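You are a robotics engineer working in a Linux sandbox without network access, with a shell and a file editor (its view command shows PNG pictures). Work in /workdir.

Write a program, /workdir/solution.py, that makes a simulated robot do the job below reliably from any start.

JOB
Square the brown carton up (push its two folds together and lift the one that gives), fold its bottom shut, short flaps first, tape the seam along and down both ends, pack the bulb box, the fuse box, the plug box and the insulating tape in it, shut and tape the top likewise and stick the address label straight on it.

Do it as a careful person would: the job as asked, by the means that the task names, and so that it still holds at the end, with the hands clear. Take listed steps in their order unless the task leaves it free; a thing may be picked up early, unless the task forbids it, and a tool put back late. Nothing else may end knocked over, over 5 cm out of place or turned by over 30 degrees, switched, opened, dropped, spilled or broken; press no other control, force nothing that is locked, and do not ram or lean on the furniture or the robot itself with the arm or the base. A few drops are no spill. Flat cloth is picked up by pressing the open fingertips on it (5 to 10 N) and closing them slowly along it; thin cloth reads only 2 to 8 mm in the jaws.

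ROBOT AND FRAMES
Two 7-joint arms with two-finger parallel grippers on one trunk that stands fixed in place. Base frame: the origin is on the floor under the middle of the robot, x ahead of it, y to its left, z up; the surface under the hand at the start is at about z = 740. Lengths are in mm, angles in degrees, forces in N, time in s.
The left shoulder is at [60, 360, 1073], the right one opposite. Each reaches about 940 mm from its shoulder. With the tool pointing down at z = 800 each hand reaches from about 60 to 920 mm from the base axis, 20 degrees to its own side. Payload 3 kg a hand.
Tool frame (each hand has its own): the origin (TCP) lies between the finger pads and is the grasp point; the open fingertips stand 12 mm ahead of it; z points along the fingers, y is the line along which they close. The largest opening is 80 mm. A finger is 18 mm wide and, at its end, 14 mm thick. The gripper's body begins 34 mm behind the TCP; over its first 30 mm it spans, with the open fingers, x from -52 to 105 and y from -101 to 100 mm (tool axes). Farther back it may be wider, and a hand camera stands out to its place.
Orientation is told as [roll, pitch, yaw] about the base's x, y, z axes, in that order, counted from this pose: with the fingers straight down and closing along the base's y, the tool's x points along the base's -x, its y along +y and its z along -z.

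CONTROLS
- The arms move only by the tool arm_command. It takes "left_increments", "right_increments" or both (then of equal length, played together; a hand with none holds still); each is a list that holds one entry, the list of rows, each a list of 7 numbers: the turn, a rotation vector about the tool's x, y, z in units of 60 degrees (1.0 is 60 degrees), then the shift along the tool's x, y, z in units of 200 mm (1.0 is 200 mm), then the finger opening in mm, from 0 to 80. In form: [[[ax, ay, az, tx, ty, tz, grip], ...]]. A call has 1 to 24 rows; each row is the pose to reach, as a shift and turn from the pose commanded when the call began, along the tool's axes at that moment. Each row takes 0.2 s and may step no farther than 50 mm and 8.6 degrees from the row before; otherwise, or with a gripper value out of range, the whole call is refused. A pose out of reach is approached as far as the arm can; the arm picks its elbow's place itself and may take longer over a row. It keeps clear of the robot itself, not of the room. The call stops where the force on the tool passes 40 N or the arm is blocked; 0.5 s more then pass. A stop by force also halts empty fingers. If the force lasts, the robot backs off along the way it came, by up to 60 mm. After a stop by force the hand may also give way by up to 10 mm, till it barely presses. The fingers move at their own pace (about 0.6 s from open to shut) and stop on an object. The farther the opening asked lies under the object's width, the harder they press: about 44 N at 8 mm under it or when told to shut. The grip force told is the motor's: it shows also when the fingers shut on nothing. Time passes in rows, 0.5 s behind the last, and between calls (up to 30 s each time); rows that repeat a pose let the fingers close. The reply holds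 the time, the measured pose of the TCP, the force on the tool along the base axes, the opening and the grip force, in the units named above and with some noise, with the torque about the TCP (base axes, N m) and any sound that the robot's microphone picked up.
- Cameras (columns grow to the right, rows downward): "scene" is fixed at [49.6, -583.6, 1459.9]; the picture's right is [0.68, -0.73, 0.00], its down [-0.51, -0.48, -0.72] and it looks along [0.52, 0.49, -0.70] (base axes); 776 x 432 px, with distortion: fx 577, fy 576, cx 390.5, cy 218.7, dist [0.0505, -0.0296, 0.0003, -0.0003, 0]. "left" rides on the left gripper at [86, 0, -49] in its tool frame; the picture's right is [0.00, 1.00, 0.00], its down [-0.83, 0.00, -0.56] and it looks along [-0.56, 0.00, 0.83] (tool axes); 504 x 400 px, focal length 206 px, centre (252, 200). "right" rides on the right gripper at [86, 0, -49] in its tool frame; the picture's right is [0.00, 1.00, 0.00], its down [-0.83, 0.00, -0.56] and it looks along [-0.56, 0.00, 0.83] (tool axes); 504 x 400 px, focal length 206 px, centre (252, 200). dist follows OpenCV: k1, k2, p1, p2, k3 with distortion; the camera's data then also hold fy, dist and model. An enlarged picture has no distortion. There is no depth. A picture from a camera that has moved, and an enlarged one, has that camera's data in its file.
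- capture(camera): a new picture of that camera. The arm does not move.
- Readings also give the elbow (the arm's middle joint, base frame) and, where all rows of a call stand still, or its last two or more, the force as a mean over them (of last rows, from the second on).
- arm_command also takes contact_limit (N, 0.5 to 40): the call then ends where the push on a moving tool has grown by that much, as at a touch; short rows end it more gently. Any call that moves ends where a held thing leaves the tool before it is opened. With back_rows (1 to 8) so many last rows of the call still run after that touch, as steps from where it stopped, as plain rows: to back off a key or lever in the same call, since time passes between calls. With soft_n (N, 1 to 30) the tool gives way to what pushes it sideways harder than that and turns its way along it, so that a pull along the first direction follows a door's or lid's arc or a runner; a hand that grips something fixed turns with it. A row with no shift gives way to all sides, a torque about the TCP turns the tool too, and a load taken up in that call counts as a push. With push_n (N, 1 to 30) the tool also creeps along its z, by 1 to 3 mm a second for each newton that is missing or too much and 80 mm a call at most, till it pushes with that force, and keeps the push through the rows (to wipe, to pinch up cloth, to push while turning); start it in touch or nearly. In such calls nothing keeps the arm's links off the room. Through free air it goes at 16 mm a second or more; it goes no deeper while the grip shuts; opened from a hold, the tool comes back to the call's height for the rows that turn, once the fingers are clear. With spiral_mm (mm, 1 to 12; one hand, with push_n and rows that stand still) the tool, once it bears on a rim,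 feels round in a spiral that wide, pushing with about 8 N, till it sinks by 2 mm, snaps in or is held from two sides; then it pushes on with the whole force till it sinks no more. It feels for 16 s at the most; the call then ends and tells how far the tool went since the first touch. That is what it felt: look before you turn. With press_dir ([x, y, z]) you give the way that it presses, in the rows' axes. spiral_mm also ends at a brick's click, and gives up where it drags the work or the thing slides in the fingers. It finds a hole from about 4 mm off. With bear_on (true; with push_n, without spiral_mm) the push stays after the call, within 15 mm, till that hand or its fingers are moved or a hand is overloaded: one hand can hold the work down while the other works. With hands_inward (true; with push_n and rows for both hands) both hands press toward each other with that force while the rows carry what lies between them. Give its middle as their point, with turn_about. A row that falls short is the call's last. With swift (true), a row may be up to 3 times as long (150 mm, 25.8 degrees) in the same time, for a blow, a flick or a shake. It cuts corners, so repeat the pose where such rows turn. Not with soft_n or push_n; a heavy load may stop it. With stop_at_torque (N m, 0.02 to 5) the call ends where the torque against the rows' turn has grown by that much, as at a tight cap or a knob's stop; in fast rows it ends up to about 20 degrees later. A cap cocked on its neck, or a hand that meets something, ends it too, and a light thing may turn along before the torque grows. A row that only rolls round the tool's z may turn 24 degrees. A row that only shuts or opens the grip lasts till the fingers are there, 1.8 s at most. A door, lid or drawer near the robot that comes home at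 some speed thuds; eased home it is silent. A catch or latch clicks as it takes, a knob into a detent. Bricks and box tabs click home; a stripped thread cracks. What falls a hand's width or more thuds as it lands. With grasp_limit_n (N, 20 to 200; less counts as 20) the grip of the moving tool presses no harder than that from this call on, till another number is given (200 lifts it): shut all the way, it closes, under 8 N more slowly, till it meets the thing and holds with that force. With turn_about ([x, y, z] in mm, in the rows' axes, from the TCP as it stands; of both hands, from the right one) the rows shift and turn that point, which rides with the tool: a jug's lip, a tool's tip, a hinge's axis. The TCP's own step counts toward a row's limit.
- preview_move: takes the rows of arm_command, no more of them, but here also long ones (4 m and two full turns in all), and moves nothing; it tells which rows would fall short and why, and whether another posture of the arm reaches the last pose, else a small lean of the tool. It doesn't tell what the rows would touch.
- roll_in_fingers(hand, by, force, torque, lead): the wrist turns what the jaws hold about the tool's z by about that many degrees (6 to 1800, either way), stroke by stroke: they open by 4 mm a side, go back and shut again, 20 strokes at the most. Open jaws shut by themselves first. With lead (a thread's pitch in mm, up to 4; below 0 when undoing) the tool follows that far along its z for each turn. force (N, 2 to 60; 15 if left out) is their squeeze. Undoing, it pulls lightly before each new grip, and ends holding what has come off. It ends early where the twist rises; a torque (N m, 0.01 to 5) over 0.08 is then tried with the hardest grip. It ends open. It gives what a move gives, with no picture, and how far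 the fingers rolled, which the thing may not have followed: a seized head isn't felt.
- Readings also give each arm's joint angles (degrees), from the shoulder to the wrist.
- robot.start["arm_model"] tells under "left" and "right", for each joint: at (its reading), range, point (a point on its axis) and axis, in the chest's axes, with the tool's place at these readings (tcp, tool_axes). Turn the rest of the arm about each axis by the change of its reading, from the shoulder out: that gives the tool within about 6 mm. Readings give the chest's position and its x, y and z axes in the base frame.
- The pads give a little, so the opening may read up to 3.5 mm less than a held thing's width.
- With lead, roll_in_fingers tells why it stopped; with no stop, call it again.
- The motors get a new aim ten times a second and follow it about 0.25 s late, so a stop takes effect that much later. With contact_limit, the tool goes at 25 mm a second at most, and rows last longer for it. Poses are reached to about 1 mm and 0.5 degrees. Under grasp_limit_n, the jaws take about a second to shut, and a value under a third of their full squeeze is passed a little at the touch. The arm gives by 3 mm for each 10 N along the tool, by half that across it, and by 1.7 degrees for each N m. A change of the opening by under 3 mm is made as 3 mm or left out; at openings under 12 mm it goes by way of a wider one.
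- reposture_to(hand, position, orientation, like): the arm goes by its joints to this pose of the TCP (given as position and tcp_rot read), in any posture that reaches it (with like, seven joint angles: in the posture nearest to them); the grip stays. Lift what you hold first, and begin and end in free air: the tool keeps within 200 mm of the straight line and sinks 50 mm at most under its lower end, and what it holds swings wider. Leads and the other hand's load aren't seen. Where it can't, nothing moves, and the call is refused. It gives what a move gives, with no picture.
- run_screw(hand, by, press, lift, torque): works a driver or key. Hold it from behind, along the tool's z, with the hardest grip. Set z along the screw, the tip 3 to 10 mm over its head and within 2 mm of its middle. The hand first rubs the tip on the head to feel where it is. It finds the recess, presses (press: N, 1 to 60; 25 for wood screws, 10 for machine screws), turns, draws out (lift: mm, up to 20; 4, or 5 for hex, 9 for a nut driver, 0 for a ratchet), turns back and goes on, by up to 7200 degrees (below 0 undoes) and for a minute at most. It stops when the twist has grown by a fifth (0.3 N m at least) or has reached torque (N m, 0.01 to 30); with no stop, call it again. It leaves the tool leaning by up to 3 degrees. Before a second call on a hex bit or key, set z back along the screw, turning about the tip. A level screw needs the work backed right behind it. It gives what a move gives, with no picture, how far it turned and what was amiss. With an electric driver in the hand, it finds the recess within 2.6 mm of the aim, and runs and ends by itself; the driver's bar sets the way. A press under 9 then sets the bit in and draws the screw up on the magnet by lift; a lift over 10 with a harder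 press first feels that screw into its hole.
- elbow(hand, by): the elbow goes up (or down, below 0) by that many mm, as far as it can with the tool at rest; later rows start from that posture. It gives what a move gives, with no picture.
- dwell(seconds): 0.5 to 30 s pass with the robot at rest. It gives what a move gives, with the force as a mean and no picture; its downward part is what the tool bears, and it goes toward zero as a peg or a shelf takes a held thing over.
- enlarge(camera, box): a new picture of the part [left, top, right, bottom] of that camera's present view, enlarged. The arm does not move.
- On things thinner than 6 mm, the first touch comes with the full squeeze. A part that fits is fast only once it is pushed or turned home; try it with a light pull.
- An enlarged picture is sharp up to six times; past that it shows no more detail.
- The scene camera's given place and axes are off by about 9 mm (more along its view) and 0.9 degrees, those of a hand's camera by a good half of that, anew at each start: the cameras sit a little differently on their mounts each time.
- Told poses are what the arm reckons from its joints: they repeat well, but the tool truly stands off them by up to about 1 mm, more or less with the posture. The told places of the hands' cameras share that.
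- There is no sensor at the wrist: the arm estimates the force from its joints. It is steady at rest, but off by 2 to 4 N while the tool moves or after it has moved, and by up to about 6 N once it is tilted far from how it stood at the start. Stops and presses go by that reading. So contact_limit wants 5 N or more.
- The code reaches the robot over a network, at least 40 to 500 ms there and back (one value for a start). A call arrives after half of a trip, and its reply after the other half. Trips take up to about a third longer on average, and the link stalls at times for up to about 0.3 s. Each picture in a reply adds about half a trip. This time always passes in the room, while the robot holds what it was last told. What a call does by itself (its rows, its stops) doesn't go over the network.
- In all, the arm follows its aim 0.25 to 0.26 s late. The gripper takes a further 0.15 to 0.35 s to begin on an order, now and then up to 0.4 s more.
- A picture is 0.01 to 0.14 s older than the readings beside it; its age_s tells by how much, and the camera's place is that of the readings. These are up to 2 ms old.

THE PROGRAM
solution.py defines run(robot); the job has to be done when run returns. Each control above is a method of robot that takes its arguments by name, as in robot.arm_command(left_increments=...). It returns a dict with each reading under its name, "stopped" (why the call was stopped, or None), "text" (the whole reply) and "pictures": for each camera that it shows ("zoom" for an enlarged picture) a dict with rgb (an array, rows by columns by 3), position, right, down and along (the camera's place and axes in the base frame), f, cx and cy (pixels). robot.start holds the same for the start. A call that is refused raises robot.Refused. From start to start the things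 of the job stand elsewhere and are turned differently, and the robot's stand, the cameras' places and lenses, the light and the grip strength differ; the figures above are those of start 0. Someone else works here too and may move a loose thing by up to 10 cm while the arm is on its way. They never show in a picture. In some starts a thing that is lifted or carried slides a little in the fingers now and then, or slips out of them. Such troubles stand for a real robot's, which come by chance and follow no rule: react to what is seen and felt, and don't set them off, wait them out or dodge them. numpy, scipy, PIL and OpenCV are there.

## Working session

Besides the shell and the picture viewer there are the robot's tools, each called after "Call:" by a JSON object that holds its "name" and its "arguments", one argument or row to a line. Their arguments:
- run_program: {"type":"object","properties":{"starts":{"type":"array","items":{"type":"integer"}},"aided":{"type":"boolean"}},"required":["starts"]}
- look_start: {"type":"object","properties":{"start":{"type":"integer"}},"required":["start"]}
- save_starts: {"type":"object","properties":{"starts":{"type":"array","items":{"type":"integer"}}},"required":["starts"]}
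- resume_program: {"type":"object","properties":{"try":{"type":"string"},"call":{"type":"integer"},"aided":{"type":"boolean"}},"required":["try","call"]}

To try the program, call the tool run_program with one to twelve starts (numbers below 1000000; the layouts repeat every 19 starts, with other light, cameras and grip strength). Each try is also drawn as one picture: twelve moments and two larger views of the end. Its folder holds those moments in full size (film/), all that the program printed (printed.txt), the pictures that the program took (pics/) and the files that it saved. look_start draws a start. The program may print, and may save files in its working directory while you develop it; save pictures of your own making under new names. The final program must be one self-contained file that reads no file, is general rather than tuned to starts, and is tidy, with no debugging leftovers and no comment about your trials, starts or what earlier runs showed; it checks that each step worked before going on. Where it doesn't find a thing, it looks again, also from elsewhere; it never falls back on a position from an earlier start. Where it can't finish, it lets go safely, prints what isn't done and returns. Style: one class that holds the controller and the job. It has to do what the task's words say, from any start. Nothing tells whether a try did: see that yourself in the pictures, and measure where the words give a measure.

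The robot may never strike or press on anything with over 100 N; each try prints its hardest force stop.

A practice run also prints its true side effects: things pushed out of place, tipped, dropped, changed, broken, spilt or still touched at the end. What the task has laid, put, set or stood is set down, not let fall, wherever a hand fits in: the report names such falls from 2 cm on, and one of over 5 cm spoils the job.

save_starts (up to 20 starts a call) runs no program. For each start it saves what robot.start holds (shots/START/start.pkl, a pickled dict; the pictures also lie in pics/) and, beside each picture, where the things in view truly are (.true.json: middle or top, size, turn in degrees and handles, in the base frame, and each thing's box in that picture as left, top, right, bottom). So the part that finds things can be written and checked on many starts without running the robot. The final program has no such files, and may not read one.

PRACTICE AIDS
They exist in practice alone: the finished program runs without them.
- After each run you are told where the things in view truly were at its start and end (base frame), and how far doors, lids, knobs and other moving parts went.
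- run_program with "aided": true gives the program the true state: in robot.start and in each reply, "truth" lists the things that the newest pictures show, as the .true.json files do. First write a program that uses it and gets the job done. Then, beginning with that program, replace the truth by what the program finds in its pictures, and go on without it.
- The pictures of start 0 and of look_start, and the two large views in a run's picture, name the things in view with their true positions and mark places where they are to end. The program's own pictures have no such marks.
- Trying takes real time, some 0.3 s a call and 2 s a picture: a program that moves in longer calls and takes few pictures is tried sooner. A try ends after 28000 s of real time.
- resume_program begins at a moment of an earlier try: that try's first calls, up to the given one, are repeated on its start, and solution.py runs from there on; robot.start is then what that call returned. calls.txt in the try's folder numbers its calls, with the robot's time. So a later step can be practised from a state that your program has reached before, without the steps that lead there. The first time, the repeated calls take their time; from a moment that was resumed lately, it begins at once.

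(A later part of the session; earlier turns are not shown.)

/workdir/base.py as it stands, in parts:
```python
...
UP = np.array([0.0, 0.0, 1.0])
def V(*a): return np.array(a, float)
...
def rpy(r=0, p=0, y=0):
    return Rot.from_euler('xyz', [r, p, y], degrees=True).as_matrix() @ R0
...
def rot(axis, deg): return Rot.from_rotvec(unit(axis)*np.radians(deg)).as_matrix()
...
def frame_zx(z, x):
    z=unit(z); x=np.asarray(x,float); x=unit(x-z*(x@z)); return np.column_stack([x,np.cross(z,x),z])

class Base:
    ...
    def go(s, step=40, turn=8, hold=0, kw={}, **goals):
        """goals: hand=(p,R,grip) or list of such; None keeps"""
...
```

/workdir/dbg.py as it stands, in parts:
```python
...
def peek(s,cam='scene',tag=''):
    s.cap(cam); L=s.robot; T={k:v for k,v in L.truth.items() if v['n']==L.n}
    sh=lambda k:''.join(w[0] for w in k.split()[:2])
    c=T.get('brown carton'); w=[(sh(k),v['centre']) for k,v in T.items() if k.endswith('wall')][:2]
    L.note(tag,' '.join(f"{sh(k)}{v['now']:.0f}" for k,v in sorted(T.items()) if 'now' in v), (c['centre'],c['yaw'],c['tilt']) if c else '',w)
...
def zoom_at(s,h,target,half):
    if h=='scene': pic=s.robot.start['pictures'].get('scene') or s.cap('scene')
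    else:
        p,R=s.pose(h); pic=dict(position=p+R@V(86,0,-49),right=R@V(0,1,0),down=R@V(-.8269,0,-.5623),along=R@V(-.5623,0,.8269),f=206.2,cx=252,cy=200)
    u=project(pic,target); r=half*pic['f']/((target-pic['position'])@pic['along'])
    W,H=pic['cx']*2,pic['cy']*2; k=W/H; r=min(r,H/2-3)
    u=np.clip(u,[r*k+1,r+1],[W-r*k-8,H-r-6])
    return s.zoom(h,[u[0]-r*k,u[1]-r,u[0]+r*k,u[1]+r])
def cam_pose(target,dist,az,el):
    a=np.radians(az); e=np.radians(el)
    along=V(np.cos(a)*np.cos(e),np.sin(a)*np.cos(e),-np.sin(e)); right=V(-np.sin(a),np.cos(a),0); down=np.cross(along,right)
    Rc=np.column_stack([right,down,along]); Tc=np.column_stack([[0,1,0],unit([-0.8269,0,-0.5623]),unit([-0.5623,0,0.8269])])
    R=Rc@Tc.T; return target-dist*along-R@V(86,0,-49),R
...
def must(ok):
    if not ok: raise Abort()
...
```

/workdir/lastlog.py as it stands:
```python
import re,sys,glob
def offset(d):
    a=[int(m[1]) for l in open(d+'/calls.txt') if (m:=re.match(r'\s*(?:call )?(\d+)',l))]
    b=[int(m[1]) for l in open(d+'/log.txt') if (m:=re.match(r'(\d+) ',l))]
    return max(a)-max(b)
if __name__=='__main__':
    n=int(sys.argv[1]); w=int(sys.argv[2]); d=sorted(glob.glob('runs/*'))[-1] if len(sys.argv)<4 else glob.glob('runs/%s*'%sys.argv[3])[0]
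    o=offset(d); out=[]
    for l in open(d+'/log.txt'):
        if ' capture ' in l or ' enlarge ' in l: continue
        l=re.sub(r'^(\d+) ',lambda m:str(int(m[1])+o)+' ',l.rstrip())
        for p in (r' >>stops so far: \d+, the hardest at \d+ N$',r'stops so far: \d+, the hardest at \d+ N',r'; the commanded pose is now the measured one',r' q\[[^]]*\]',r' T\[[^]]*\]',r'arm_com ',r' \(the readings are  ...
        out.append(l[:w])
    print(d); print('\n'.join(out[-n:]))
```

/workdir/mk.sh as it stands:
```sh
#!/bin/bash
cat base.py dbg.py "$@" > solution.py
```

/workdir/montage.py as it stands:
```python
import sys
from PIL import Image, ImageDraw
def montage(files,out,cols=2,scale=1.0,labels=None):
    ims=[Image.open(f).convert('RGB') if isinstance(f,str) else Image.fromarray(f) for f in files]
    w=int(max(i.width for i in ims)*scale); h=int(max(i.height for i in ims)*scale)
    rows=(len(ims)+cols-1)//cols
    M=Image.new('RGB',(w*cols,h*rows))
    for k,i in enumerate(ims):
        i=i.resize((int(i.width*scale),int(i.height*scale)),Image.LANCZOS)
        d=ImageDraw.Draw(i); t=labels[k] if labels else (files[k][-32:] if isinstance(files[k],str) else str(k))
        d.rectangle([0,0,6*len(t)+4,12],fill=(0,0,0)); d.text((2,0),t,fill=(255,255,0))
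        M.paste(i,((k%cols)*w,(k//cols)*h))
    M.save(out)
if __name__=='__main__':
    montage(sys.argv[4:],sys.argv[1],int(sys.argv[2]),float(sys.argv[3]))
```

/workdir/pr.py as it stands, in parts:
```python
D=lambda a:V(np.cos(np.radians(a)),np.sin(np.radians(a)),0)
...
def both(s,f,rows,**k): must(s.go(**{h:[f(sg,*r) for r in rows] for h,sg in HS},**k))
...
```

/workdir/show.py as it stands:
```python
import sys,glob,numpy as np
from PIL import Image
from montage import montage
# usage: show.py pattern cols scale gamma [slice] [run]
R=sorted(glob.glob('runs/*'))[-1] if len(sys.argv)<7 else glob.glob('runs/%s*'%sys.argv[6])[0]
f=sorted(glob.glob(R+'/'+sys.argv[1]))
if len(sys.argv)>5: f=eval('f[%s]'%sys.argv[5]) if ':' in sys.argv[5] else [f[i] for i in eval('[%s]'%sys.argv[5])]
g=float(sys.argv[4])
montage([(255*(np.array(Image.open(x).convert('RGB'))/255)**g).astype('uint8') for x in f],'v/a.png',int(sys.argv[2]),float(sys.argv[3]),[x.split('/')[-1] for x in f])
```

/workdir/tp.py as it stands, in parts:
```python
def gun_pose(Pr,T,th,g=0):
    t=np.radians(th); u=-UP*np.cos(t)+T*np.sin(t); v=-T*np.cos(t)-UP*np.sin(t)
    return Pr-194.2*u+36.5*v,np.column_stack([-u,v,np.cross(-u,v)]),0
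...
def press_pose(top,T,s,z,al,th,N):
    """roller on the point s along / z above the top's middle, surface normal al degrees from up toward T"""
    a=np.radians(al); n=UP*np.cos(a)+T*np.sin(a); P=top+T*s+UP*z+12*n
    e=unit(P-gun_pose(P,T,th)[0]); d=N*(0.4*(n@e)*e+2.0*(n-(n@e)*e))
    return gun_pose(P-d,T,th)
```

```bash
cd /workdir && cat $(ls -d runs/* | tail -1)/log.txt | sed 's/stops so far.*//' | cut -c1-200;  python3 show.py 'pics/*zoom.png' 3 1 0.7
```

```text
1 arm_com t402.9   |r [275.8 -318.7 1076.8] [89.8 39.9 17.8] F[-0.9 0.1 -1.7] T[0.0 -0.03 -0.22] w22.6 g33 q[-143 59 103 162 22 89 14] >>
2 arm_com t404.8   |r [265.5 -322.5 1077.5] [90.1 39.9 18.0] F[-0.5 0.1 -1.7] T[0.05 -0.01 -0.22] w22.6 g33 q[-146 60 103 163 21 91 15] >>
3 arm_com t406.6   |r [258.7 -324.6 1076.8] [90.2 40.7 18.0] F[-1.3 -0.1 -7.0] T[0.04 0.45 -0.17] w22.1 g32 q[-147 60 104 164 20 92 16] >>
4 arm_com t408.4   |r [251.2 -327.4 1077.5] [89.9 40.0 17.8] F[-1.5 0.5 -5.7] T[-0.11 0.45 -0.29] w22.1 g33 q[-150 61 104 165 19 93 15] >>
5 arm_com t410.1   |r [243.7 -329.6 1077.2] [90.0 39.8 17.9] F[-1.6 -0.6 -4.9] T[-0.17 0.35 -0.21] w22.1 g33 q[-152 61 104 165 19 95 15] >>
6 arm_com t412.1   |r [247.1 -328.1 1062.4] [90.0 39.8 17.9] F[-0.9 0.5 -3.5] T[-0.41 0.39 -0.1] w22.1 g33 q[-150 59 102 165 18 93 13] >>
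7 arm_com t413.9   |r [256.9 -325.4 1057.7] [90.0 40.2 17.8] F[-3.5 -1.0 -4.3] T[-0.47 0.57 -0.39] w22.1 g33 q[-146 58 101 164 18 91 12] >>
8 arm_com t415.6   |r [260.4 -324.1 1058.0] [90.0 41.0 17.9] F[-6.6 -0.9 -4.0] T[-0.54 0.9 -0.37] w22.1 g32 q[-145 58 100 164 19 90 13] >>heard: rip / 
9 arm_com t417.2   |r [265.1 -322.6 1057.9] [90.0 41.1 17.8] F[-6.4 -0.8 -4.0] T[-0.52 1.11 -0.3] w22.6 g32 q[-144 58 100 164 19 90 13] >>heard: rip / 
10 arm_com t418.8   |r [269.7 -320.8 1058.1] [90.0 41.2 17.9] F[-6.0 -0.3 -4.4] T[-0.52 1.18 -0.32] w23.1 g33 q[-143 57 100 163 20 89 13] >>
11 arm_com t421.8   |r [270.1 -320.4 1010.5] [90.1 41.2 17.9] F[-5.9 -1.7 -5.0] T[-0.41 1.15 -0.27] w23.4 g33 q[-136 54 90 163 15 85 7] >>heard: rip / 
12 capture tNone {'camera': 'scene'} 
# end bb90 bt1 bw92 fb90 ft2 lb91 lt-1 rb91 ([475.0, -170.0, 866.0], -161.0, 90) [('bw', [521.0, -317.0, 866.0])]
13 arm_com t423.9   |r [284.2 -315.4 1023.4] [90.1 46.9 18.2] F[-12.7 -5.3 -0.6] T[-0.26 1.11 -0.4] w23.4 g33 q[-134 53 93 161 19 85 13] >>
14 arm_com t425.5   |r [300.1 -309.6 1035.7] [90.1 52.9 18.4] F[-19.0 -5.3 7.2] T[-0.47 0.95 -0.53] w24.2 g33 q[-131 51 95 160 23 85 19] >>
15 arm_com t427.3   |r [317.3 -304.1 1046.2] [91.0 58.7 19.1] F[-20.6 -6.4 17.2] T[-0.53 1.13 -0.27] w25.2 g33 q[-128 50 96 158 26 84 24] >>
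16 arm_com t428.8  stopped in row 5 (right hand): the force on the tool passed its limit at 40 N (the readings are from after the stop); the commanded pose is now the measured one |r [334.6 -298.1 105
# ABORT
17 capture tNone {'camera': 'scene'} 
#  bb90 bt1 bw92 fb90 ft1 lb91 lt-1 rb91 ([481.0, -168.0, 866.0], -161.0, 90) [('bw', [527.0, -314.0, 866.0])]Traceback (most recent call last):
  File "/workdir/show.py", line 9, in <module>
    montage([(255*(np.array(Image.open(x).convert('RGB'))/255)**g).astype('uint8') for x in f],'v/a.png',int(sys.argv[2]),float(sys.argv[3]),[x.split('/')[-1] for x in f])
    ~~~~~~~^^^^^^^^^^^^^^^^^^^^^^^^^^^^^^^^^^^^^^^^^^^^^^^^^^^^^^^^^^^^^^^^^^^^^^^^^^^^^^^^^^^^^^^^^^^^^^^^^^^^^^^^^^^^^^^^^^^^^^^^^^^^^^^^^^^^^^^^^^^^^^^^^^^^^^^^^^^^^^^^
  File "/workdir/montage.py", line 5, in montage
    w=int(max(i.width for i in ims)*scale); h=int(max(i.height for i in ims)*scale)
          ~~~^^^^^^^^^^^^^^^^^^^^^^
ValueError: max() iterable argument is empty
```

View /workdir/v/a.png

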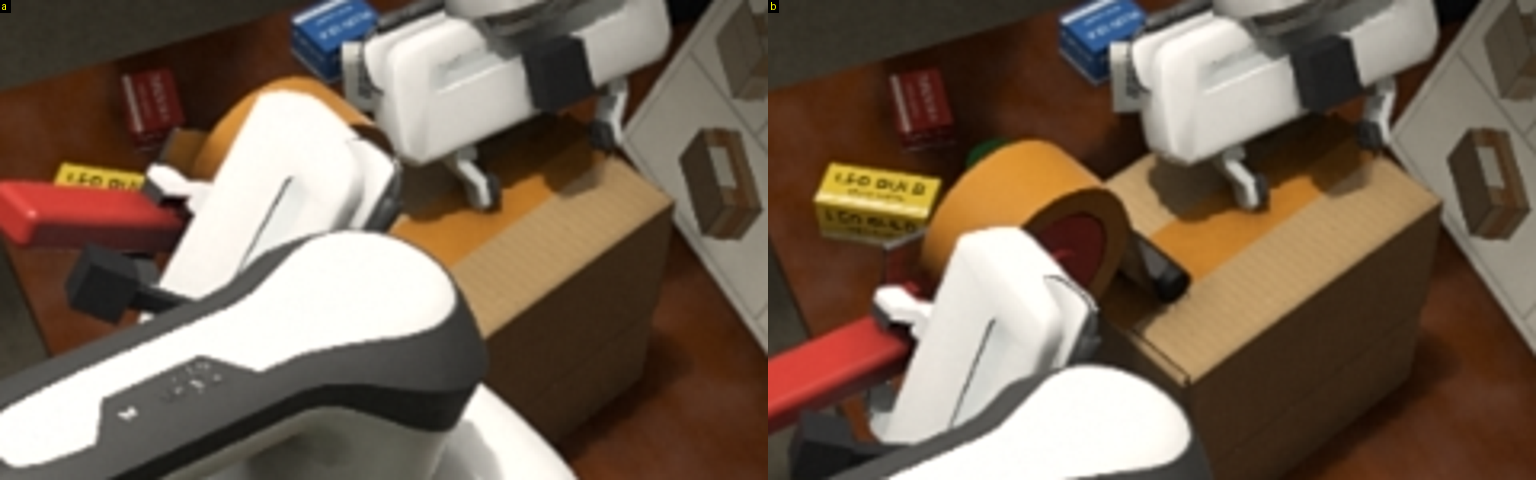

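```bash
cd /workdir && cat > e3.py <<'EOF'
def main(s,L):
    a=18; T=-D(a); top=V(499.5,-246.3,917.7); s.grip['right']=0
    G=lambda x,z,th:gun_pose(top+T*x+UP*z,T,th); Q=lambda *r:press_pose(top,T,*r)
    must(s.go(step=4,right=G(128,-60,-50),hold=2))
    for x,z,t in((136,-60,-50),(142,-57,-40),(146,-55,-30),(149,-52,-20),(151,-50,-10),(153,-48,0),(163,-48,0),(178,-48,0),(198,-48,0),(218,-48,0),(248,-48,0)): 
        must(s.go(step=10,turn=3,right=G(x,z,t),hold=2))
    must(s.go(step=25,right=G(248,80,0)))
    p,R=s.cmd['right']; must(s.go(step=25,right=[(p+V(50,-100,50),R)])); must(s.go(step=25,right=[(p+V(150,-250,100),R)]))
    p,R=s.cmd['left']; must(s.go(step=15,left=(p+UP*130,R)))
    peek(s,'scene','off');zoom_at(s,'scene',top,140)
    p,R=cam_pose(top-T*113-UP*30,190,-118,48)
    must(s.go(left=[(p+UP*80,R),(p,R)])); zoom_at(s,'left',top-T*90-UP*20,110)
    p,R=cam_pose(top+T*113-UP*30,200,-25,42)
    must(s.go(left=[(p+UP*100,R),(p,R)])); zoom_at(s,'left',top+T*90-UP*20,110)
EOF
./mk.sh pr.py tp.py e3.py; PAR="035:104 039:120" python3 dry.py 040 131 | cut -c1-150 | head -12
```

```text
dry ok 23 calls 33 s
```

Call:
{"name": "resume_program", "arguments": {
  "try": "runs/040_start15",
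  "call": 131,
  "aided": true
}}

```text
start 15: the program ran to its end; ended at 457 s after 23 calls; force stops 0; side effects: tape gun is still touched; picture: runs/041_start15/film.png
truly, at the start (base frame, mm): brown carton middle [427.0, -180.0, 742.0], turned -83.0 degrees; bulb box middle [330.0, 7.0, 760.0], turned -36.0 degrees; brown carton inside top [383.0, -186.0, 818.0], turned -83.0 degrees; fuse box middle [395.0, 105.0, 752.0], turned -99.0 degrees; plug box middle [560.0, 116.0, 760.0], turned -168.0 degrees; insulating tape middle [430.0, 17.0, 749.0], turned 88.0 degrees; address label middle [575.0, -6.0, 815.0], turned -111.0 degrees; label feeder middle [599.0, -15.0, 777.0], turned -111.0 degrees; brown carton back top flap middle [533.0, -319.0, 751.0], turned to 0.0 degrees (shut 90.0, open 0.0); brown carton back wall middle [445.0, -329.0, 751.0], turned to 178.0 degrees (shut 90.0, open 0.0); box file middle [813.0, 65.0, 890.0], turned -88.0 degrees; brown carton right top flap middle [533.0, -354.0, 744.0], turned to -0.0 degrees (shut 90.0, open 0.0); brown carton right wall middle [449.0, -364.0, 744.0], turned to 2.0 degrees (shut 90.0, open 0.0); brown carton back bottom flap middle [356.0, -340.0, 751.0], turned to 0.0 degrees (shut 90.0, open 0.0); brown carton right bottom flap middle [364.0, -374.0, 744.0], turned to -0.0 degrees (shut 90.0, open 0.0); brown carton front top flap middle [515.0, -170.0, 742.0], turned to 0.0 degrees (shut 90.0, open 0.0)
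truly, at the end (base frame, mm): brown carton middle [474.0, -170.0, 866.0], turned -161.0 degrees; bulb box middle [330.0, 7.0, 760.0], turned -36.0 degrees; brown carton inside top [499.0, -242.0, 911.0], turned -161.0 degrees; plug box middle [560.0, 116.0, 760.0], turned -168.0 degrees; address label middle [575.0, -6.0, 815.0], turned -111.0 degrees; red tape gun middle [461.0, -558.0, 1239.0], turned 4.0 degrees; brown carton right bottom flap middle [428.0, -268.0, 912.0], turned to 91.9 degrees (shut 90.0, open 0.0); brown carton right wall middle [392.0, -279.0, 866.0], turned to 88.5 degrees (shut 90.0, open 0.0); brown carton front bottom flap middle [487.0, -206.0, 917.0], turned to 90.4 degrees (shut 90.0, open 0.0); brown carton back bottom flap middle [508.0, -280.0, 917.0], turned to 90.4 degrees (shut 90.0, open 0.0); brown carton right top flap middle [392.0, -279.0, 782.0], turned to 1.3 degrees (shut 90.0, open 0.0); brown carton back wall middle [521.0, -316.0, 866.0], turned to 91.5 degrees (shut 90.0, open 0.0); brown carton left bottom flap middle [567.0, -218.0, 912.0], turned to 91.2 degrees (shut 90.0, open 0.0); brown carton front top flap middle [475.0, -171.0, 778.0], turned to 2.0 degrees (shut 90.0, open 0.0); brown carton back top flap middle [520.0, -316.0, 778.0], turned to 0.9 degrees (shut 90.0, open 0.0); brown carton left wall middle [603.0, -207.0, 866.0], turned to 88.5 degrees (shut 90.0, open 0.0)
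truly, parts that move: brown carton back top flap turns from 90 (shut) to 0 (open) degrees: 0 at the start, 0 to 1.5 on the way, 0.9 at the end; brown carton back wall turns from 90 (shut) to 0 (open) degrees: 178 at the start, 91.5 to 178 on the way, 91.5 at the end; brown carton right top flap turns from 90 (shut) to 0 (open) degrees: -0 at the start, -0 to 1.3 on the way, 1.3 at the end; brown carton right wall turns from 90 (shut) to 0 (open) degrees: 2 at the start, 2 to 88.5 on the way, 88.5 at the end; brown carton back bottom flap turns from 90 (shut) to 0 (open) degrees: 0 at the start, 0 to 90.4 on the way, 90.4 at the end; brown carton right bottom flap turns from 90 (shut) to 0 (open) degrees: -0 at the start, -0 to 91.9 on the way, 91.9 at the end; brown carton front top flap turns from 90 (shut) to 0 (open) degrees: 0 at the start, 0 to 2 on the way, 2 at the end; brown carton left bottom flap turns from 90 (shut) to 0 (open) degrees: 90.6 at the start, 90.6 to 91.2 on the way, 91.2 at the end
```

```bash
cd /workdir && cat $(ls -d runs/* | tail -1)/log.txt | sed 's/stops so far.*//' | cut -c1-200;  python3 show.py 'pics/*zoom.png' 3 1 0.7
```

```text
1 arm_com t423.7   |r [259.4 -325.4 1009.6] [89.9 38.6 18.2] F[-0.2 -1.2 -5.7] T[0.1 0.42 -0.11] w23.4 g33 q[-139 54 90 164 13 87 5] >>
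2 arm_com t424.9   |r [251.8 -327.1 1009.5] [89.8 38.6 18.2] F[-1.6 0.1 -4.9] T[-0.14 0.39 -0.23] w23.4 g33 q[-141 54 91 164 12 88 5] >>
3 arm_com t426.7   |r [272.6 -320.2 1032.7] [89.9 48.4 17.8] F[-1.5 0.5 -5.6] T[-0.11 0.42 -0.26] w23.4 g33 q[-139 53 96 163 19 88 15] >>
4 arm_com t428.5   |r [298.2 -311.7 1049.5] [89.8 58.4 17.9] F[-1.1 0.2 -5.5] T[-0.06 0.28 -0.21] w23.4 g32 q[-135 50 99 160 25 87 24] >>
5 arm_com t430.4   |r [326.7 -302.8 1062.1] [89.7 68.4 18.0] F[-0.5 -0.8 -5.2] T[-0.1 0.24 -0.14] w22.6 g33 q[-129 47 100 156 30 86 33] >>
6 arm_com t432.2   |r [355.1 -293.0 1071.8] [92.2 79.9 20.6] F[-13.9 -3.4 16.0] T[-0.51 0.99 -0.49] w22.6 g33 q[-122 42 99 152 36 87 42] >>
7 arm_com t434.0   |r [386.8 -281.8 1074.5] [167.5 89.4 95.7] F[-9.1 -2.9 25.9] T[-0.55 0.95 -0.31] w24.2 g33 q[-114 38 96 147 41 87 51] >>
8 arm_com t435.3   |r [377.7 -285.1 1071.4] [119.8 89.0 47.9] F[-6.5 -1.7 17.3] T[-0.16 0.58 -0.17] w24.2 g33 q[-117 38 97 148 40 87 50] >>
9 arm_com t436.7   |r [364.5 -289.8 1067.8] [98.6 88.6 26.6] F[-2.8 -0.5 1.2] T[-0.12 0.25 -0.18] w22.9 g33 q[-120 39 98 151 38 87 49] >>
10 arm_com t438.3   |r [345.3 -296.4 1065.5] [93.1 88.4 21.2] F[0.9 0.7 -5.2] T[-0.03 0.25 0.05] w22.1 g33 q[-126 40 101 153 36 88 49] >>
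11 arm_com t439.8   |r [326.2 -302.6 1064.7] [91.9 88.6 20.0] F[-1.4 -0.7 -5.1] T[-0.08 0.14 -0.18] w22.1 g33 q[-131 41 103 156 34 89 50] >>
12 arm_com t441.6   |r [297.8 -311.7 1064.0] [92.3 88.6 20.4] F[-0.7 -0.6 -4.7] T[-0.15 0.12 -0.21] w22.1 g33 q[-139 43 105 159 31 92 50] >>heard: snap / 
13 arm_com t443.4   |r [294.9 -312.9 1192.7] [89.1 88.6 17.1] F[-1.2 0.9 -4.8] T[-0.07 0.07 -0.33] w22.1 g33 q[-149 55 124 155 41 98 69] >>
14 arm_com t445.1   |r [344.0 -413.7 1242.4] [91.9 88.6 20.0] F[-1.5 0.7 -6.0] T[-0.02 0.2 -0.27] w22.1 g33 q[-138 49 112 134 38 109 74] >>
15 arm_com t447.3   |r [443.2 -562.9 1294.0] [90.7 88.6 18.9] F[-1.3 1.4 -4.2] T[-0.09 0.14 -0.27] w22.1 g34 q[-106 51 87 92 36 123 84] >>
16 arm_com t449.7   |l [556.9 -229.4 1054.5] [-0.3 -27.7 -81.4] F[0.1 0.8 -1.6] T[-0.04 -0.03 -0.04] w79.8 g0 q[13 38 44 86 -13 41 -27] >>
17 capture tNone {'camera': 'scene'} 
# off bb90 bt1 bw92 fb90 lb91 lw88 rb92 rw88 ([474.0, -170.0, 866.0], -161.0, 90) [('lw', [603.0, -207.0, 866.0]), ('bw', [521.0, -316.0, 866.0])]
18 capture tNone {'camera': 'scene'} 
19 enlarge tNone {'camera': 'scene', 'box': [np.float64(296.4779137153196), np.float64(119.0227235760297), np.float64(545.1485221788201), np.float64(258.2910003262667)]} 
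20 arm_com t452.6   |l [622.7 -180.1 983.0] [-0.4 -7.5 -118.1] F[-0.1 2.0 0.0] T[-0.22 -0.08 0.0] w79.8 g0 q[21 55 39 55 -25 75 -65] >>
21 enlarge tNone {'camera': 'left', 'box': [np.float64(83.18849632018629), np.float64(106.51315851271954), np.float64(388.9290980681768), np.float64(349.16442974128347)]} 
22 arm_com t456.4   |l [342.4 -257.8 986.2] [0.3 -13.4 -25.3] F[0.7 1.7 0.5] T[-0.25 -0.02 -0.02] w79.8 g0 q[41 25 29 102 -29 48 59] >>
23 enlarge tNone {'camera': 'left', 'box': [np.float64(125.79495511148858), np.float64(114.4715135723871), np.float64(409.4646502400882), np.float64(339.60619224587884)]} 
```

View /workdir/v/a.png

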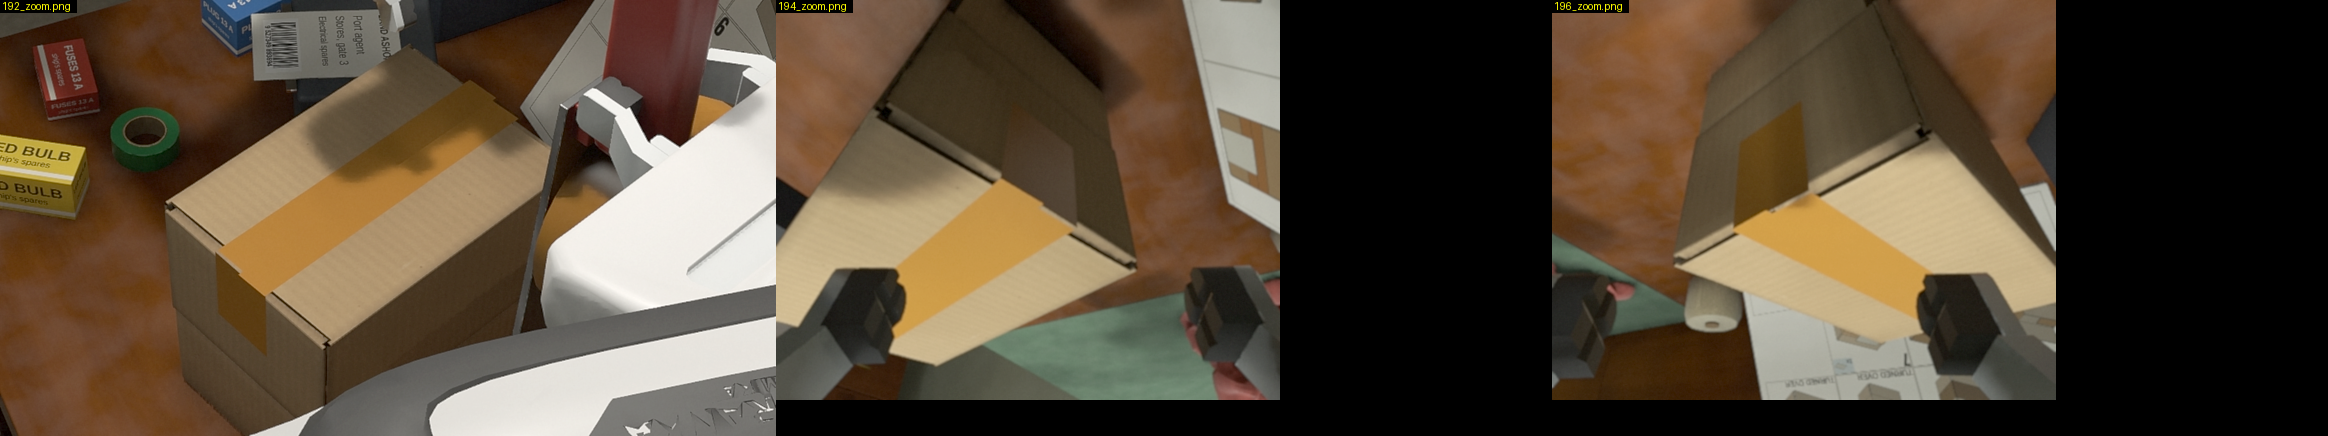

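```bash
cd /workdir
cat >> tp.py <<'EOF'
def return_gun(s,c,yaw):
    R=rpy(0,0,yaw); p=c-55*D(yaw)-18*D(yaw+90)
    must(s.go(right=[(p+UP*300,R),(p+UP*30,R)])); must(s.go(step=5,right=(p,R),hold=2)); must(s.go(right=(p,R,60),hold=3)); must(s.go(step=25,right=(p+UP*250,R)))
def tip_pose(C,a,sg,half,tilt,off,gam=46):
    """sg=+1 left wall; off=(ahead,up) in the hand's tilted frame"""
    out=D(a+90)*sg; g=np.radians(gam); Q=rot(D(a+90),tilt)
    R=Q@frame_zx(-out*np.sin(g)-UP*np.cos(g),out*np.cos(g)-UP*np.sin(g))
    return C+Q@(D(a)*off[0]+UP*off[1])+out*half-R@V(-9,0,12),R,80
def flip90(s,C0,C1,a,off,t0,t1,H,ext):
    f=lambda sg,C,half,t:tip_pose(C,a,-sg,half,t,off)
    both(s,f,[(C0+UP*120,110,t0),(C0,100,t0)],step=30)
    both(s,f,[(C0,H,t0)],step=4,hold=2)
    rows=[(C0+UP*15,H,t0)]
    for k in np.arange(1,10)/9:
        t=np.radians(90*k); C=C0+(C1-C0)*k
        C[2]=740+ext[0]*np.cos(t)+ext[1]*np.sin(t)+(20 if k<1 else 10); rows.append((C,H,t0+(t1-t0)*k))
    both(s,f,rows,step=20,turn=5); peek(s,'scene','air')
    both(s,f,[(C1,H,t1)],step=4,hold=1)
    both(s,f,[(C1,100,t1)],step=5)
    both(s,f,[(C1+UP*130,110,t1)],step=30)
EOF
cat > e3.py <<'EOF'
def main(s,L):
    a=18.5; s.grip['right']=0
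    p,R=s.cmd['left']; must(s.go(left=[(p+UP*60,R),(V(450,0,1080),rpy(0,0,-40))]))
    return_gun(s,V(517,-577,769),11); peek(s,'scene','gun back')
    C0=V(498,-243,865.5); C1=V(450,-270,853.5); C2=V(450,-270,795.5)
    flip90(s,C0,C1,a,(0,0),60,-30,74.5,(125.5,113.5)); peek(s,'scene','on end')
    flip90(s,C1,C2,a,(-10,17),60,-30,74.5,(113.5,55.5)); peek(s,'scene','upright')
EOF
./mk.sh pr.py tp.py e3.py; PAR="035:104 039:120 040:131" python3 dry.py 041 153 all| cut -c1-250
```

```text
1 gap 142 | l [ 450.   -0. 1080.] [  0.  -0. -40.] err 0 marg 53(j4) clear (188, 'box file') q[ 16  -4  26 121   2  62   1]
2 gap 353 | r [ 466. -605.  799.] [-0. -0. 11.] err 0 marg 37(j4) clear (1, 'handle') q[-105   54   67  135  -75   50    6]
3 gap 353 | r [ 466. -605.  769.] [-0. -0. 11.] err 0 marg 39(j4) clear (-16, 'handle') q[-100   53   61  133  -77   46    7]
4 gap 353 | r [ 466. -605.  769.] [-0. -0. 11.] err 0 marg 41(j4) clear (9, 'roll') q[-100   53   60  133  -76   45    7]
5 gap 353 | r [ 466. -605. 1019.] [-0. -0. 11.] err 0 marg 36(j1) clear (15, 'handle') q[-128   43  104  134  -46   68   -8]
7 gap 205 | l [ 463. -134.  866.] [-68. -21. -30.] err 0 marg 50(j4) clear (-13, 'label feeder') q[ 14  38  27 113  81  52 -77] | r [ 536. -351.  866.] [ 68. -21.  67.] err 0 marg 37(j2) clear (27, 'leaflet') q[-50  62  51  91  -6 106 -69]
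8 gap 154 | l [ 471. -158.  866.] [-68. -21. -30.] err 0 marg 58(j2) clear (-13, 'label feeder') q[ 16  41  26 108  80  51 -75] | r [ 528. -327.  866.] [ 68. -21.  67.] err 0 marg 38(j2) clear (28, 'leaflet') q[-45  56  45  95   1 103 -73]
9 gap 154 | l [ 423. -185.  875.] [ 36. -40. -96.] err 0 marg 18(j5) clear (7, 'label feeder') q[ 116   53  -56  112  146   17 -136] | r [ 479. -354.  875.] [-36. -40. 133.] err 0 marg 25(j4) clear (41, 'leaflet') q[ -96   42   75  149   16   36 -154
10 gap 154 | l [ 421. -186.  865.] [ 40. -39. -99.] err 0 marg 16(j5) clear (68, 'bulb box') q[ 121   61  -61  113  148   19 -130] | r [ 478. -355.  865.] [-40. -39. 136.] err 0 marg 25(j4) clear (55, 'roll') q[ -96   45   74  149   16   33 -158]
12 gap 154 | l [ 421. -186.  855.] [ 40. -39. -99.] err 0 marg 17(j5) clear (61, 'bulb box') q[ 124   68  -64  113  147   22 -123] | r [ 478. -355.  855.] [-40. -39. 136.] err 0 marg 25(j4) clear (50, 'roll') q[ -94   45   71  149   15   32 -158]
13 gap 163 | l [ 413. -161.  855.] [ 40. -39. -99.] err 0 marg 15(j5) clear (47, 'bulb box') q[ 128   68  -66  119  149   25 -124] | r [ 486. -379.  855.] [-40. -39. 136.] err 0 marg 25(j4) clear (30, 'roll') q[ -95   45   70  146   14   36 -159]
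14 gap 175 | l [ 409. -152.  985.] [ 40. -39. -99.] err 0 marg 19(j5) clear (69, 'bulb box') q[ 134   47  -74  124  128   16 -121] | r [ 489. -389.  985.] [-40. -39. 136.] err 0 marg 27(j4) clear (51, 'roll') q[-117   38   96  145   19   51 -151]
16 gap 198 | l [ 424. -157.  872.] [-68. -21. -30.] err 0 marg 34(j1) clear (19, 'label feeder') q[ 81  42 -43 117 112  83 -74] | r [ 497. -375.  872.] [ 68. -21.  67.] err 0 marg 32(j4) clear (49, 'roll') q[-51  52  45 100  -1 104 -77]
17 gap 154 | l [ 432. -182.  872.] [-68. -21. -30.] err 0 marg 51(j5) clear (18, 'label feeder') q[ 79  44 -41 112 113  81 -72] | r [ 489. -351.  872.] [ 68. -21.  67.] err 0 marg 47(j2) clear (51, 'roll') q[-50  50  45 104   1 101 -77]
18 gap 151 | l [ 405. -191.  827.] [ 36. -40. -96.] err 0 marg 15(j5) clear (32, 'label feeder') q[ 123   68  -61  112  149   22 -123] | r [ 462. -360.  827.] [-36. -40. 133.] err 0 marg 25(j4) clear (37, 'roll') q[ -92   46   66  149   12   31 -157]
19 gap 145 | l [ 404. -191.  817.] [ 40. -39. -99.] err 0 marg 12(j5) clear (36, 'bulb box') q[ 126   74  -62  111  152   22 -121] | r [ 461. -360.  817.] [-40. -39. 136.] err 0 marg 24(j4) clear (36, 'roll') q[ -92   49   65  150   12   29 -161]
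21 gap 146 | l [ 404. -191.  807.] [ 40. -39. -99.] err 0 marg 12(j5) clear (27, 'table') q[ 126   76  -62  111  152   23 -120] | r [ 461. -360.  807.] [-40. -39. 136.] err 0 marg 24(j4) clear (27, 'table') q[ -90   50   63  149   11   28 -161]
22 gap 149 | l [ 396. -167.  807.] [ 40. -39. -99.] err 0 marg 9(j5) clear (10, 'bulb box') q[ 130   77  -63  117  155   26 -121] | r [ 469. -385.  807.] [-40. -39. 136.] err 0 marg 25(j4) clear (11, 'roll') q[ -91   50   62  146   10   31 -162]
23 gap 163 | l [ 393. -157.  937.] [ 40. -39. -99.] err 0 marg 13(j5) clear (23, 'bulb box') q[ 134   56  -72  124  136   20 -120] | r [ 472. -394.  937.] [-40. -39. 136.] err 0 marg 26(j4) clear (13, 'roll') q[-113   40   88  148   16   46 -154]
dry ok 24 calls 48 s
```

```bash
cd /workdir && python3 - <<'EOF'
s=open('tp.py').read()
s=s.replace("t=np.radians(90*k); C=C0+(C1-C0)*k\n        C[2]=740+ext","t=np.radians(abs(t1-t0)*k); C=C0+(C1-C0)*k\n        C[2]=740+ext")
open('tp.py','w').write(s)
EOF
cat > e3.py <<'EOF'
def main(s,L):
    a=18.5; s.grip['right']=0
    p,R=s.cmd['left']; must(s.go(left=[(p+UP*60,R),(V(450,0,1080),rpy(0,0,-40))]))
    return_gun(s,V(517,-577,769),11); peek(s,'scene','gun back')
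    C0=V(498,-243,865.5); Ca=V(455,-265,865.5); C1=V(460,-265,853.5); C2=V(470,-260,795.5)
    flip90(s,C0,Ca,a,(0,0),20,20,74.5,(125.5,0))
    flip90(s,Ca,C1,a,(0,0),68,-22,74.5,(125.5,113.5)); peek(s,'scene','on end')
    flip90(s,C1,C2,a,(-7,18),68,-22,74.5,(113.5,55.5)); peek(s,'scene','upright')
EOF
./mk.sh pr.py tp.py e3.py; PAR="035:104 039:120 040:131" python3 dry.py 041 153 all| cut -c1-250 | sed 's/err 0//g; s/clear//g' | tail -28
```

```text
1 gap 142 | l [ 450.   -0. 1080.] [  0.  -0. -40.]  marg 53(j4)  (188, 'box file') q[ 16  -4  26 121   2  62   1]
2 gap 353 | r [ 466. -605.  799.] [-0. -0. 11.]  marg 37(j4)  (1, 'handle') q[-105   54   67  135  -75   50    6]
3 gap 353 | r [ 466. -605.  769.] [-0. -0. 11.]  marg 39(j4)  (-16, 'handle') q[-100   53   61  133  -77   46    7]
4 gap 353 | r [ 466. -605.  769.] [-0. -0. 11.]  marg 41(j4)  (9, 'roll') q[-100   53   60  133  -76   45    7]
5 gap 353 | r [ 466. -605. 1019.] [-0. -0. 11.]  marg 36(j1)  (15, 'handle') q[-128   43  104  134  -46   68   -8]
7 gap 205 | l [ 462. -134.  867.] [-28. -43. -52.]  marg 44(j4)  (38, 'label feeder') q[  18   32   34  117   92   17 -108] | r [ 535. -352.  867.] [ 28. -43.  89.]  marg 38(j1)  (48, 'roll') q[-72  57  66 117 -14  73 -93]
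8 gap 154 | l [ 470. -158.  867.] [-28. -43. -52.]  marg 49(j6)  (39, 'label feeder') q[  21   35   32  113   89   16 -104] | r [ 527. -328.  867.] [ 28. -43.  89.]  marg 43(j2)  (51, 'roll') q[-69  52  64 120 -10  70 -95]
9 gap 154 | l [ 427. -180.  877.] [-28. -43. -52.]  marg 46(j6)  (59, 'label feeder') q[  25   33   34  114   97   13 -107] | r [ 484. -350.  877.] [ 28. -43.  89.]  marg 46(j4)  (64, 'roll') q[-78  46  67 128  -7  69 -99]
11 gap 154 | l [ 427. -180.  867.] [-28. -43. -52.]  marg 46(j6)  (65, 'bulb box') q[  25   34   33  114   98   13 -110] | r [ 484. -350.  867.] [ 28. -43.  89.]  marg 46(j4)  (57, 'roll') q[-76  47  66 128  -8  68 -99]
12 gap 163 | l [ 419. -156.  867.] [-28. -43. -52.]  marg 47(j6)  (52, 'bulb box') q[  24   31   32  118  102   16 -113] | r [ 492. -374.  867.] [ 28. -43.  89.]  marg 47(j4)  (40, 'roll') q[ -76   47   64  125   -8   71 -101]
13 gap 209 | l [ 416. -146.  997.] [-28. -43. -52.]  marg 48(j4)  (76, 'bulb box') q[ 22  11  34 126  83  22 -84] | r [ 495. -383.  997.] [ 28. -43.  89.]  marg 49(j4)  (61, 'roll') q[ -88   36   79  121    2   85 -101]
14 gap 205 | l [ 420. -156.  866.] [-74. -16. -28.]  marg 48(j4)  (12, 'label feeder') q[ 15  39  28 115  86  55 -76] | r [ 493. -373.  866.] [ 74. -16.  65.]  marg 42(j2)  (38, 'table') q[-50  57  46  97  -2 109 -69]
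15 gap 154 | l [ 428. -180.  866.] [-74. -16. -28.]  marg 57(j2)  (3, 'label feeder') q[ 17  42  28 110  86  54 -74] | r [ 485. -349.  866.] [ 74. -16.  65.]  marg 42(j2)  (38, 'table') q[-49  55  45 101   0 106 -69]
16 gap 154 | l [ 431. -180.  895.] [ 17. -45. -84.]  marg 24(j5)  (15, 'label feeder') q[  75   30  -15  109  140    7 -150] | r [ 487. -350.  895.] [-17. -45. 121.]  marg 31(j4)  (53, 'table') q[ -91   36   76  143   13   47 -136
17 gap 154 | l [ 431. -180.  865.] [ 30. -42. -93.]  marg 16(j5)  (70, 'bulb box') q[ 104   44  -45  111  148   15 -146] | r [ 488. -350.  865.] [-30. -42. 130.]  marg 28(j4)  (57, 'roll') q[ -91   43   72  146   11   37 -147]
19 gap 154 | l [ 431. -180.  855.] [ 30. -42. -93.]  marg 18(j5)  (63, 'bulb box') q[ 114   54  -56  113  143   22 -129] | r [ 488. -350.  855.] [-30. -42. 130.]  marg 28(j4)  (51, 'roll') q[ -89   43   70  146   11   36 -147]
20 gap 163 | l [ 423. -156.  855.] [ 30. -42. -93.]  marg 19(j5)  (48, 'bulb box') q[ 120   56  -61  119  145   26 -128] | r [ 496. -374.  855.] [-30. -42. 130.]  marg 29(j4)  (31, 'roll') q[ -90   43   68  142   11   39 -148]
21 gap 199 | l [ 420. -147.  985.] [ 30. -42. -93.]  marg 23(j5)  (70, 'bulb box') q[ 127   35  -68  123  122   15 -121] | r [ 499. -384.  985.] [-30. -42. 130.]  marg 31(j4)  (51, 'roll') q[-111   35   94  141   17   55 -142]
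23 gap 205 | l [ 439. -151.  867.] [-74. -16. -28.]  marg 41(j1)  (2, 'label feeder') q[ 74  45 -40 114 112  90 -70] | r [ 511. -369.  867.] [ 74. -16.  65.]  marg 36(j4)  (30, 'leaflet') q[-45  57  42  92   0 111 -71]
24 gap 154 | l [ 447. -175.  867.] [-74. -16. -28.]  marg 51(j5)  (-4, 'label feeder') q[ 73  46 -38 109 113  88 -68] | r [ 503. -345.  867.] [ 74. -16.  65.]  marg 42(j2)  (31, 'leaflet') q[-44  55  41  96   2 108 -71]
25 gap 154 | l [ 430. -179.  852.] [ 17. -45. -84.]  marg 29(j5)  (11, 'label feeder') q[ 107   47  -50  114  135   25 -124] | r [ 487. -349.  852.] [-17. -45. 121.]  marg 32(j4)  (45, 'leaflet') q[ -82   37   66  142   14   43 -1
26 gap 154 | l [ 428. -180.  821.] [ 30. -42. -93.]  marg 16(j5)  (40, 'table') q[ 114   60  -55  112  148   24 -130] | r [ 485. -349.  821.] [-30. -42. 130.]  marg 29(j4)  (40, 'table') q[ -83   45   63  145   13   33 -152]
28 gap 154 | l [ 428. -180.  811.] [ 30. -42. -93.]  marg 16(j5)  (30, 'table') q[ 116   64  -57  112  148   26 -126] | r [ 485. -349.  811.] [-30. -42. 130.]  marg 30(j4)  (30, 'table') q[ -82   46   61  144   13   32 -152]
29 gap 163 | l [ 420. -155.  811.] [ 30. -42. -93.]  marg 13(j5)  (20, 'bulb box') q[ 120   64  -59  118  151   29 -127] | r [ 493. -373.  811.] [-30. -42. 130.]  marg 30(j4)  (17, 'roll') q[ -82   45   60  141   12   35 -153]
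30 gap 197 | l [ 417. -146.  941.] [ 30. -42. -93.]  marg 17(j5)  (32, 'bulb box') q[ 127   45  -68  124  131   22 -122] | r [ 496. -383.  941.] [-30. -42. 130.]  marg 31(j4)  (20, 'roll') q[-103   33   85  142   20   51 -148]
dry ok 31 calls 62 s
```

```bash
cd /workdir && sed -i 's/(-7,18),68/(-30,32),68/; s/Ca=V(455,-265/Ca=V(450,-272/; s/C1=V(460,-265/C1=V(450,-270/; s/C2=V(470,-260/C2=V(490,-260/' e3.py && ./mk.sh pr.py tp.py e3.py; PAR="035:104 039:120 040:131" python3 dry.py 041 153 all| cut -c1-250 | grep -o "^[0-9]*\|clear ([^)]*)" | tr '\n' ' '
```

```text
1 clear (188, 'box file') 2 clear (1, 'handle') 3 clear (-16, 'handle') 4 clear (9, 'roll') 5 clear (15, 'handle') 7 clear (38, 'label feeder') clear (48, 'roll') 8 clear (39, 'label feeder') clear (51, 'roll') 9 clear (59, 'label feeder') clear (60, 'roll') 11 clear (67, 'bulb box') clear (53, 'roll') 12 clear (53, 'bulb box') clear (36, 'roll') 13 clear (76, 'bulb box') clear (59, 'roll') 14 clear (14, 'label feeder') clear (38, 'table') 15 clear (8, 'label feeder') clear (38, 'table') 16 clear (19, 'label feeder') clear (53, 'table') 17 clear (67, 'bulb box') clear (54, 'roll') 19 clear (60, 'bulb box') clear (49, 'roll') 20 clear (45, 'bulb box') clear (29, 'roll') 21 clear (67, 'bulb box') clear (50, 'roll') 23 clear (22, 'label feeder') clear (47, 'leaflet') 24 clear (23, 'label feeder') clear (49, 'leaflet') 25 clear (38, 'label feeder') clear (49, 'roll') 26 clear (44, 'table') clear (35, 'roll') 28 clear (34, 'table') clear (34, 'table') 29 clear (22, 'bulb box') clear (9, 'roll') 30 clear (36, 'bulb box') clear (16, 'roll') 
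```

Call:
{"name": "resume_program", "arguments": {
  "try": "runs/041_start15",
  "call": 153,
  "aided": true
}}

```text
start 15: the program ran to its end; ended at 498 s after 17 calls; force stops 1, the hardest at 56 N; side effects: parcel is still touched; parcel back is still touched; picture: runs/042_start15/film.png
truly, at the start (base frame, mm): brown carton middle [427.0, -180.0, 742.0], turned -83.0 degrees; bulb box middle [330.0, 7.0, 760.0], turned -36.0 degrees; brown carton inside top [383.0, -186.0, 818.0], turned -83.0 degrees; fuse box middle [395.0, 105.0, 752.0], turned -99.0 degrees; plug box middle [560.0, 116.0, 760.0], turned -168.0 degrees; insulating tape middle [430.0, 17.0, 749.0], turned 88.0 degrees; address label middle [575.0, -6.0, 815.0], turned -111.0 degrees; label feeder middle [599.0, -15.0, 777.0], turned -111.0 degrees; brown carton back top flap middle [533.0, -319.0, 751.0], turned to 0.0 degrees (shut 90.0, open 0.0); brown carton back wall middle [445.0, -329.0, 751.0], turned to 178.0 degrees (shut 90.0, open 0.0); box file middle [813.0, 65.0, 890.0], turned -88.0 degrees; brown carton right top flap middle [533.0, -354.0, 744.0], turned to -0.0 degrees (shut 90.0, open 0.0); brown carton right wall middle [449.0, -364.0, 744.0], turned to 2.0 degrees (shut 90.0, open 0.0); brown carton back bottom flap middle [356.0, -340.0, 751.0], turned to 0.0 degrees (shut 90.0, open 0.0); brown carton right bottom flap middle [364.0, -374.0, 744.0], turned to -0.0 degrees (shut 90.0, open 0.0); brown carton front top flap middle [515.0, -170.0, 742.0], turned to 0.0 degrees (shut 90.0, open 0.0)
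truly, at the end (base frame, mm): brown carton middle [479.0, -180.0, 867.0], turned -160.0 degrees; bulb box middle [330.0, 7.0, 760.0], turned -36.0 degrees; brown carton inside top [504.0, -252.0, 911.0], turned -160.0 degrees; insulating tape middle [430.0, 17.0, 749.0], turned 88.0 degrees; address label middle [575.0, -6.0, 815.0], turned -111.0 degrees; brown carton front bottom flap middle [491.0, -216.0, 917.0], turned to 90.3 degrees (shut 90.0, open 0.0); brown carton back bottom flap middle [514.0, -290.0, 917.0], turned to 90.4 degrees (shut 90.0, open 0.0); brown carton back wall middle [527.0, -326.0, 867.0], turned to 91.5 degrees (shut 90.0, open 0.0); brown carton right bottom flap middle [434.0, -278.0, 912.0], turned to 91.6 degrees (shut 90.0, open 0.0); brown carton right wall middle [397.0, -290.0, 866.0], turned to 88.5 degrees (shut 90.0, open 0.0); brown carton back top flap middle [526.0, -325.0, 778.0], turned to 1.6 degrees (shut 90.0, open 0.0); brown carton left bottom flap middle [572.0, -227.0, 913.0], turned to 90.7 degrees (shut 90.0, open 0.0); brown carton right top flap middle [398.0, -290.0, 782.0], turned to 1.3 degrees (shut 90.0, open 0.0); brown carton left wall middle [608.0, -215.0, 867.0], turned to 88.5 degrees (shut 90.0, open 0.0); red tape gun middle [538.0, -574.0, 769.0], turned 11.0 degrees; label feeder middle [599.0, -15.0, 777.0], turned -111.0 degrees
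truly, parts that move: brown carton back top flap turns from 90 (shut) to 0 (open) degrees: 0 at the start, 0 to 1.6 on the way, 1.6 at the end; brown carton back wall turns from 90 (shut) to 0 (open) degrees: 178 at the start, 91.5 to 178 on the way, 91.5 at the end; brown carton right top flap turns from 90 (shut) to 0 (open) degrees: -0 at the start, -0 to 1.3 on the way, 1.3 at the end; brown carton right wall turns from 90 (shut) to 0 (open) degrees: 2 at the start, 2 to 88.5 on the way, 88.5 at the end; brown carton back bottom flap turns from 90 (shut) to 0 (open) degrees: 0 at the start, 0 to 90.4 on the way, 90.4 at the end; brown carton right bottom flap turns from 90 (shut) to 0 (open) degrees: -0 at the start, -0 to 92 on the way, 91.6 at the end; brown carton front top flap turns from 90 (shut) to 0 (open) degrees: 0 at the start, 0 to 0 on the way, 0 at the end; brown carton left bottom flap turns from 90 (shut) to 0 (open) degrees: 90.6 at the start, 90.6 to 91.2 on the way, 90.7 at the end
```

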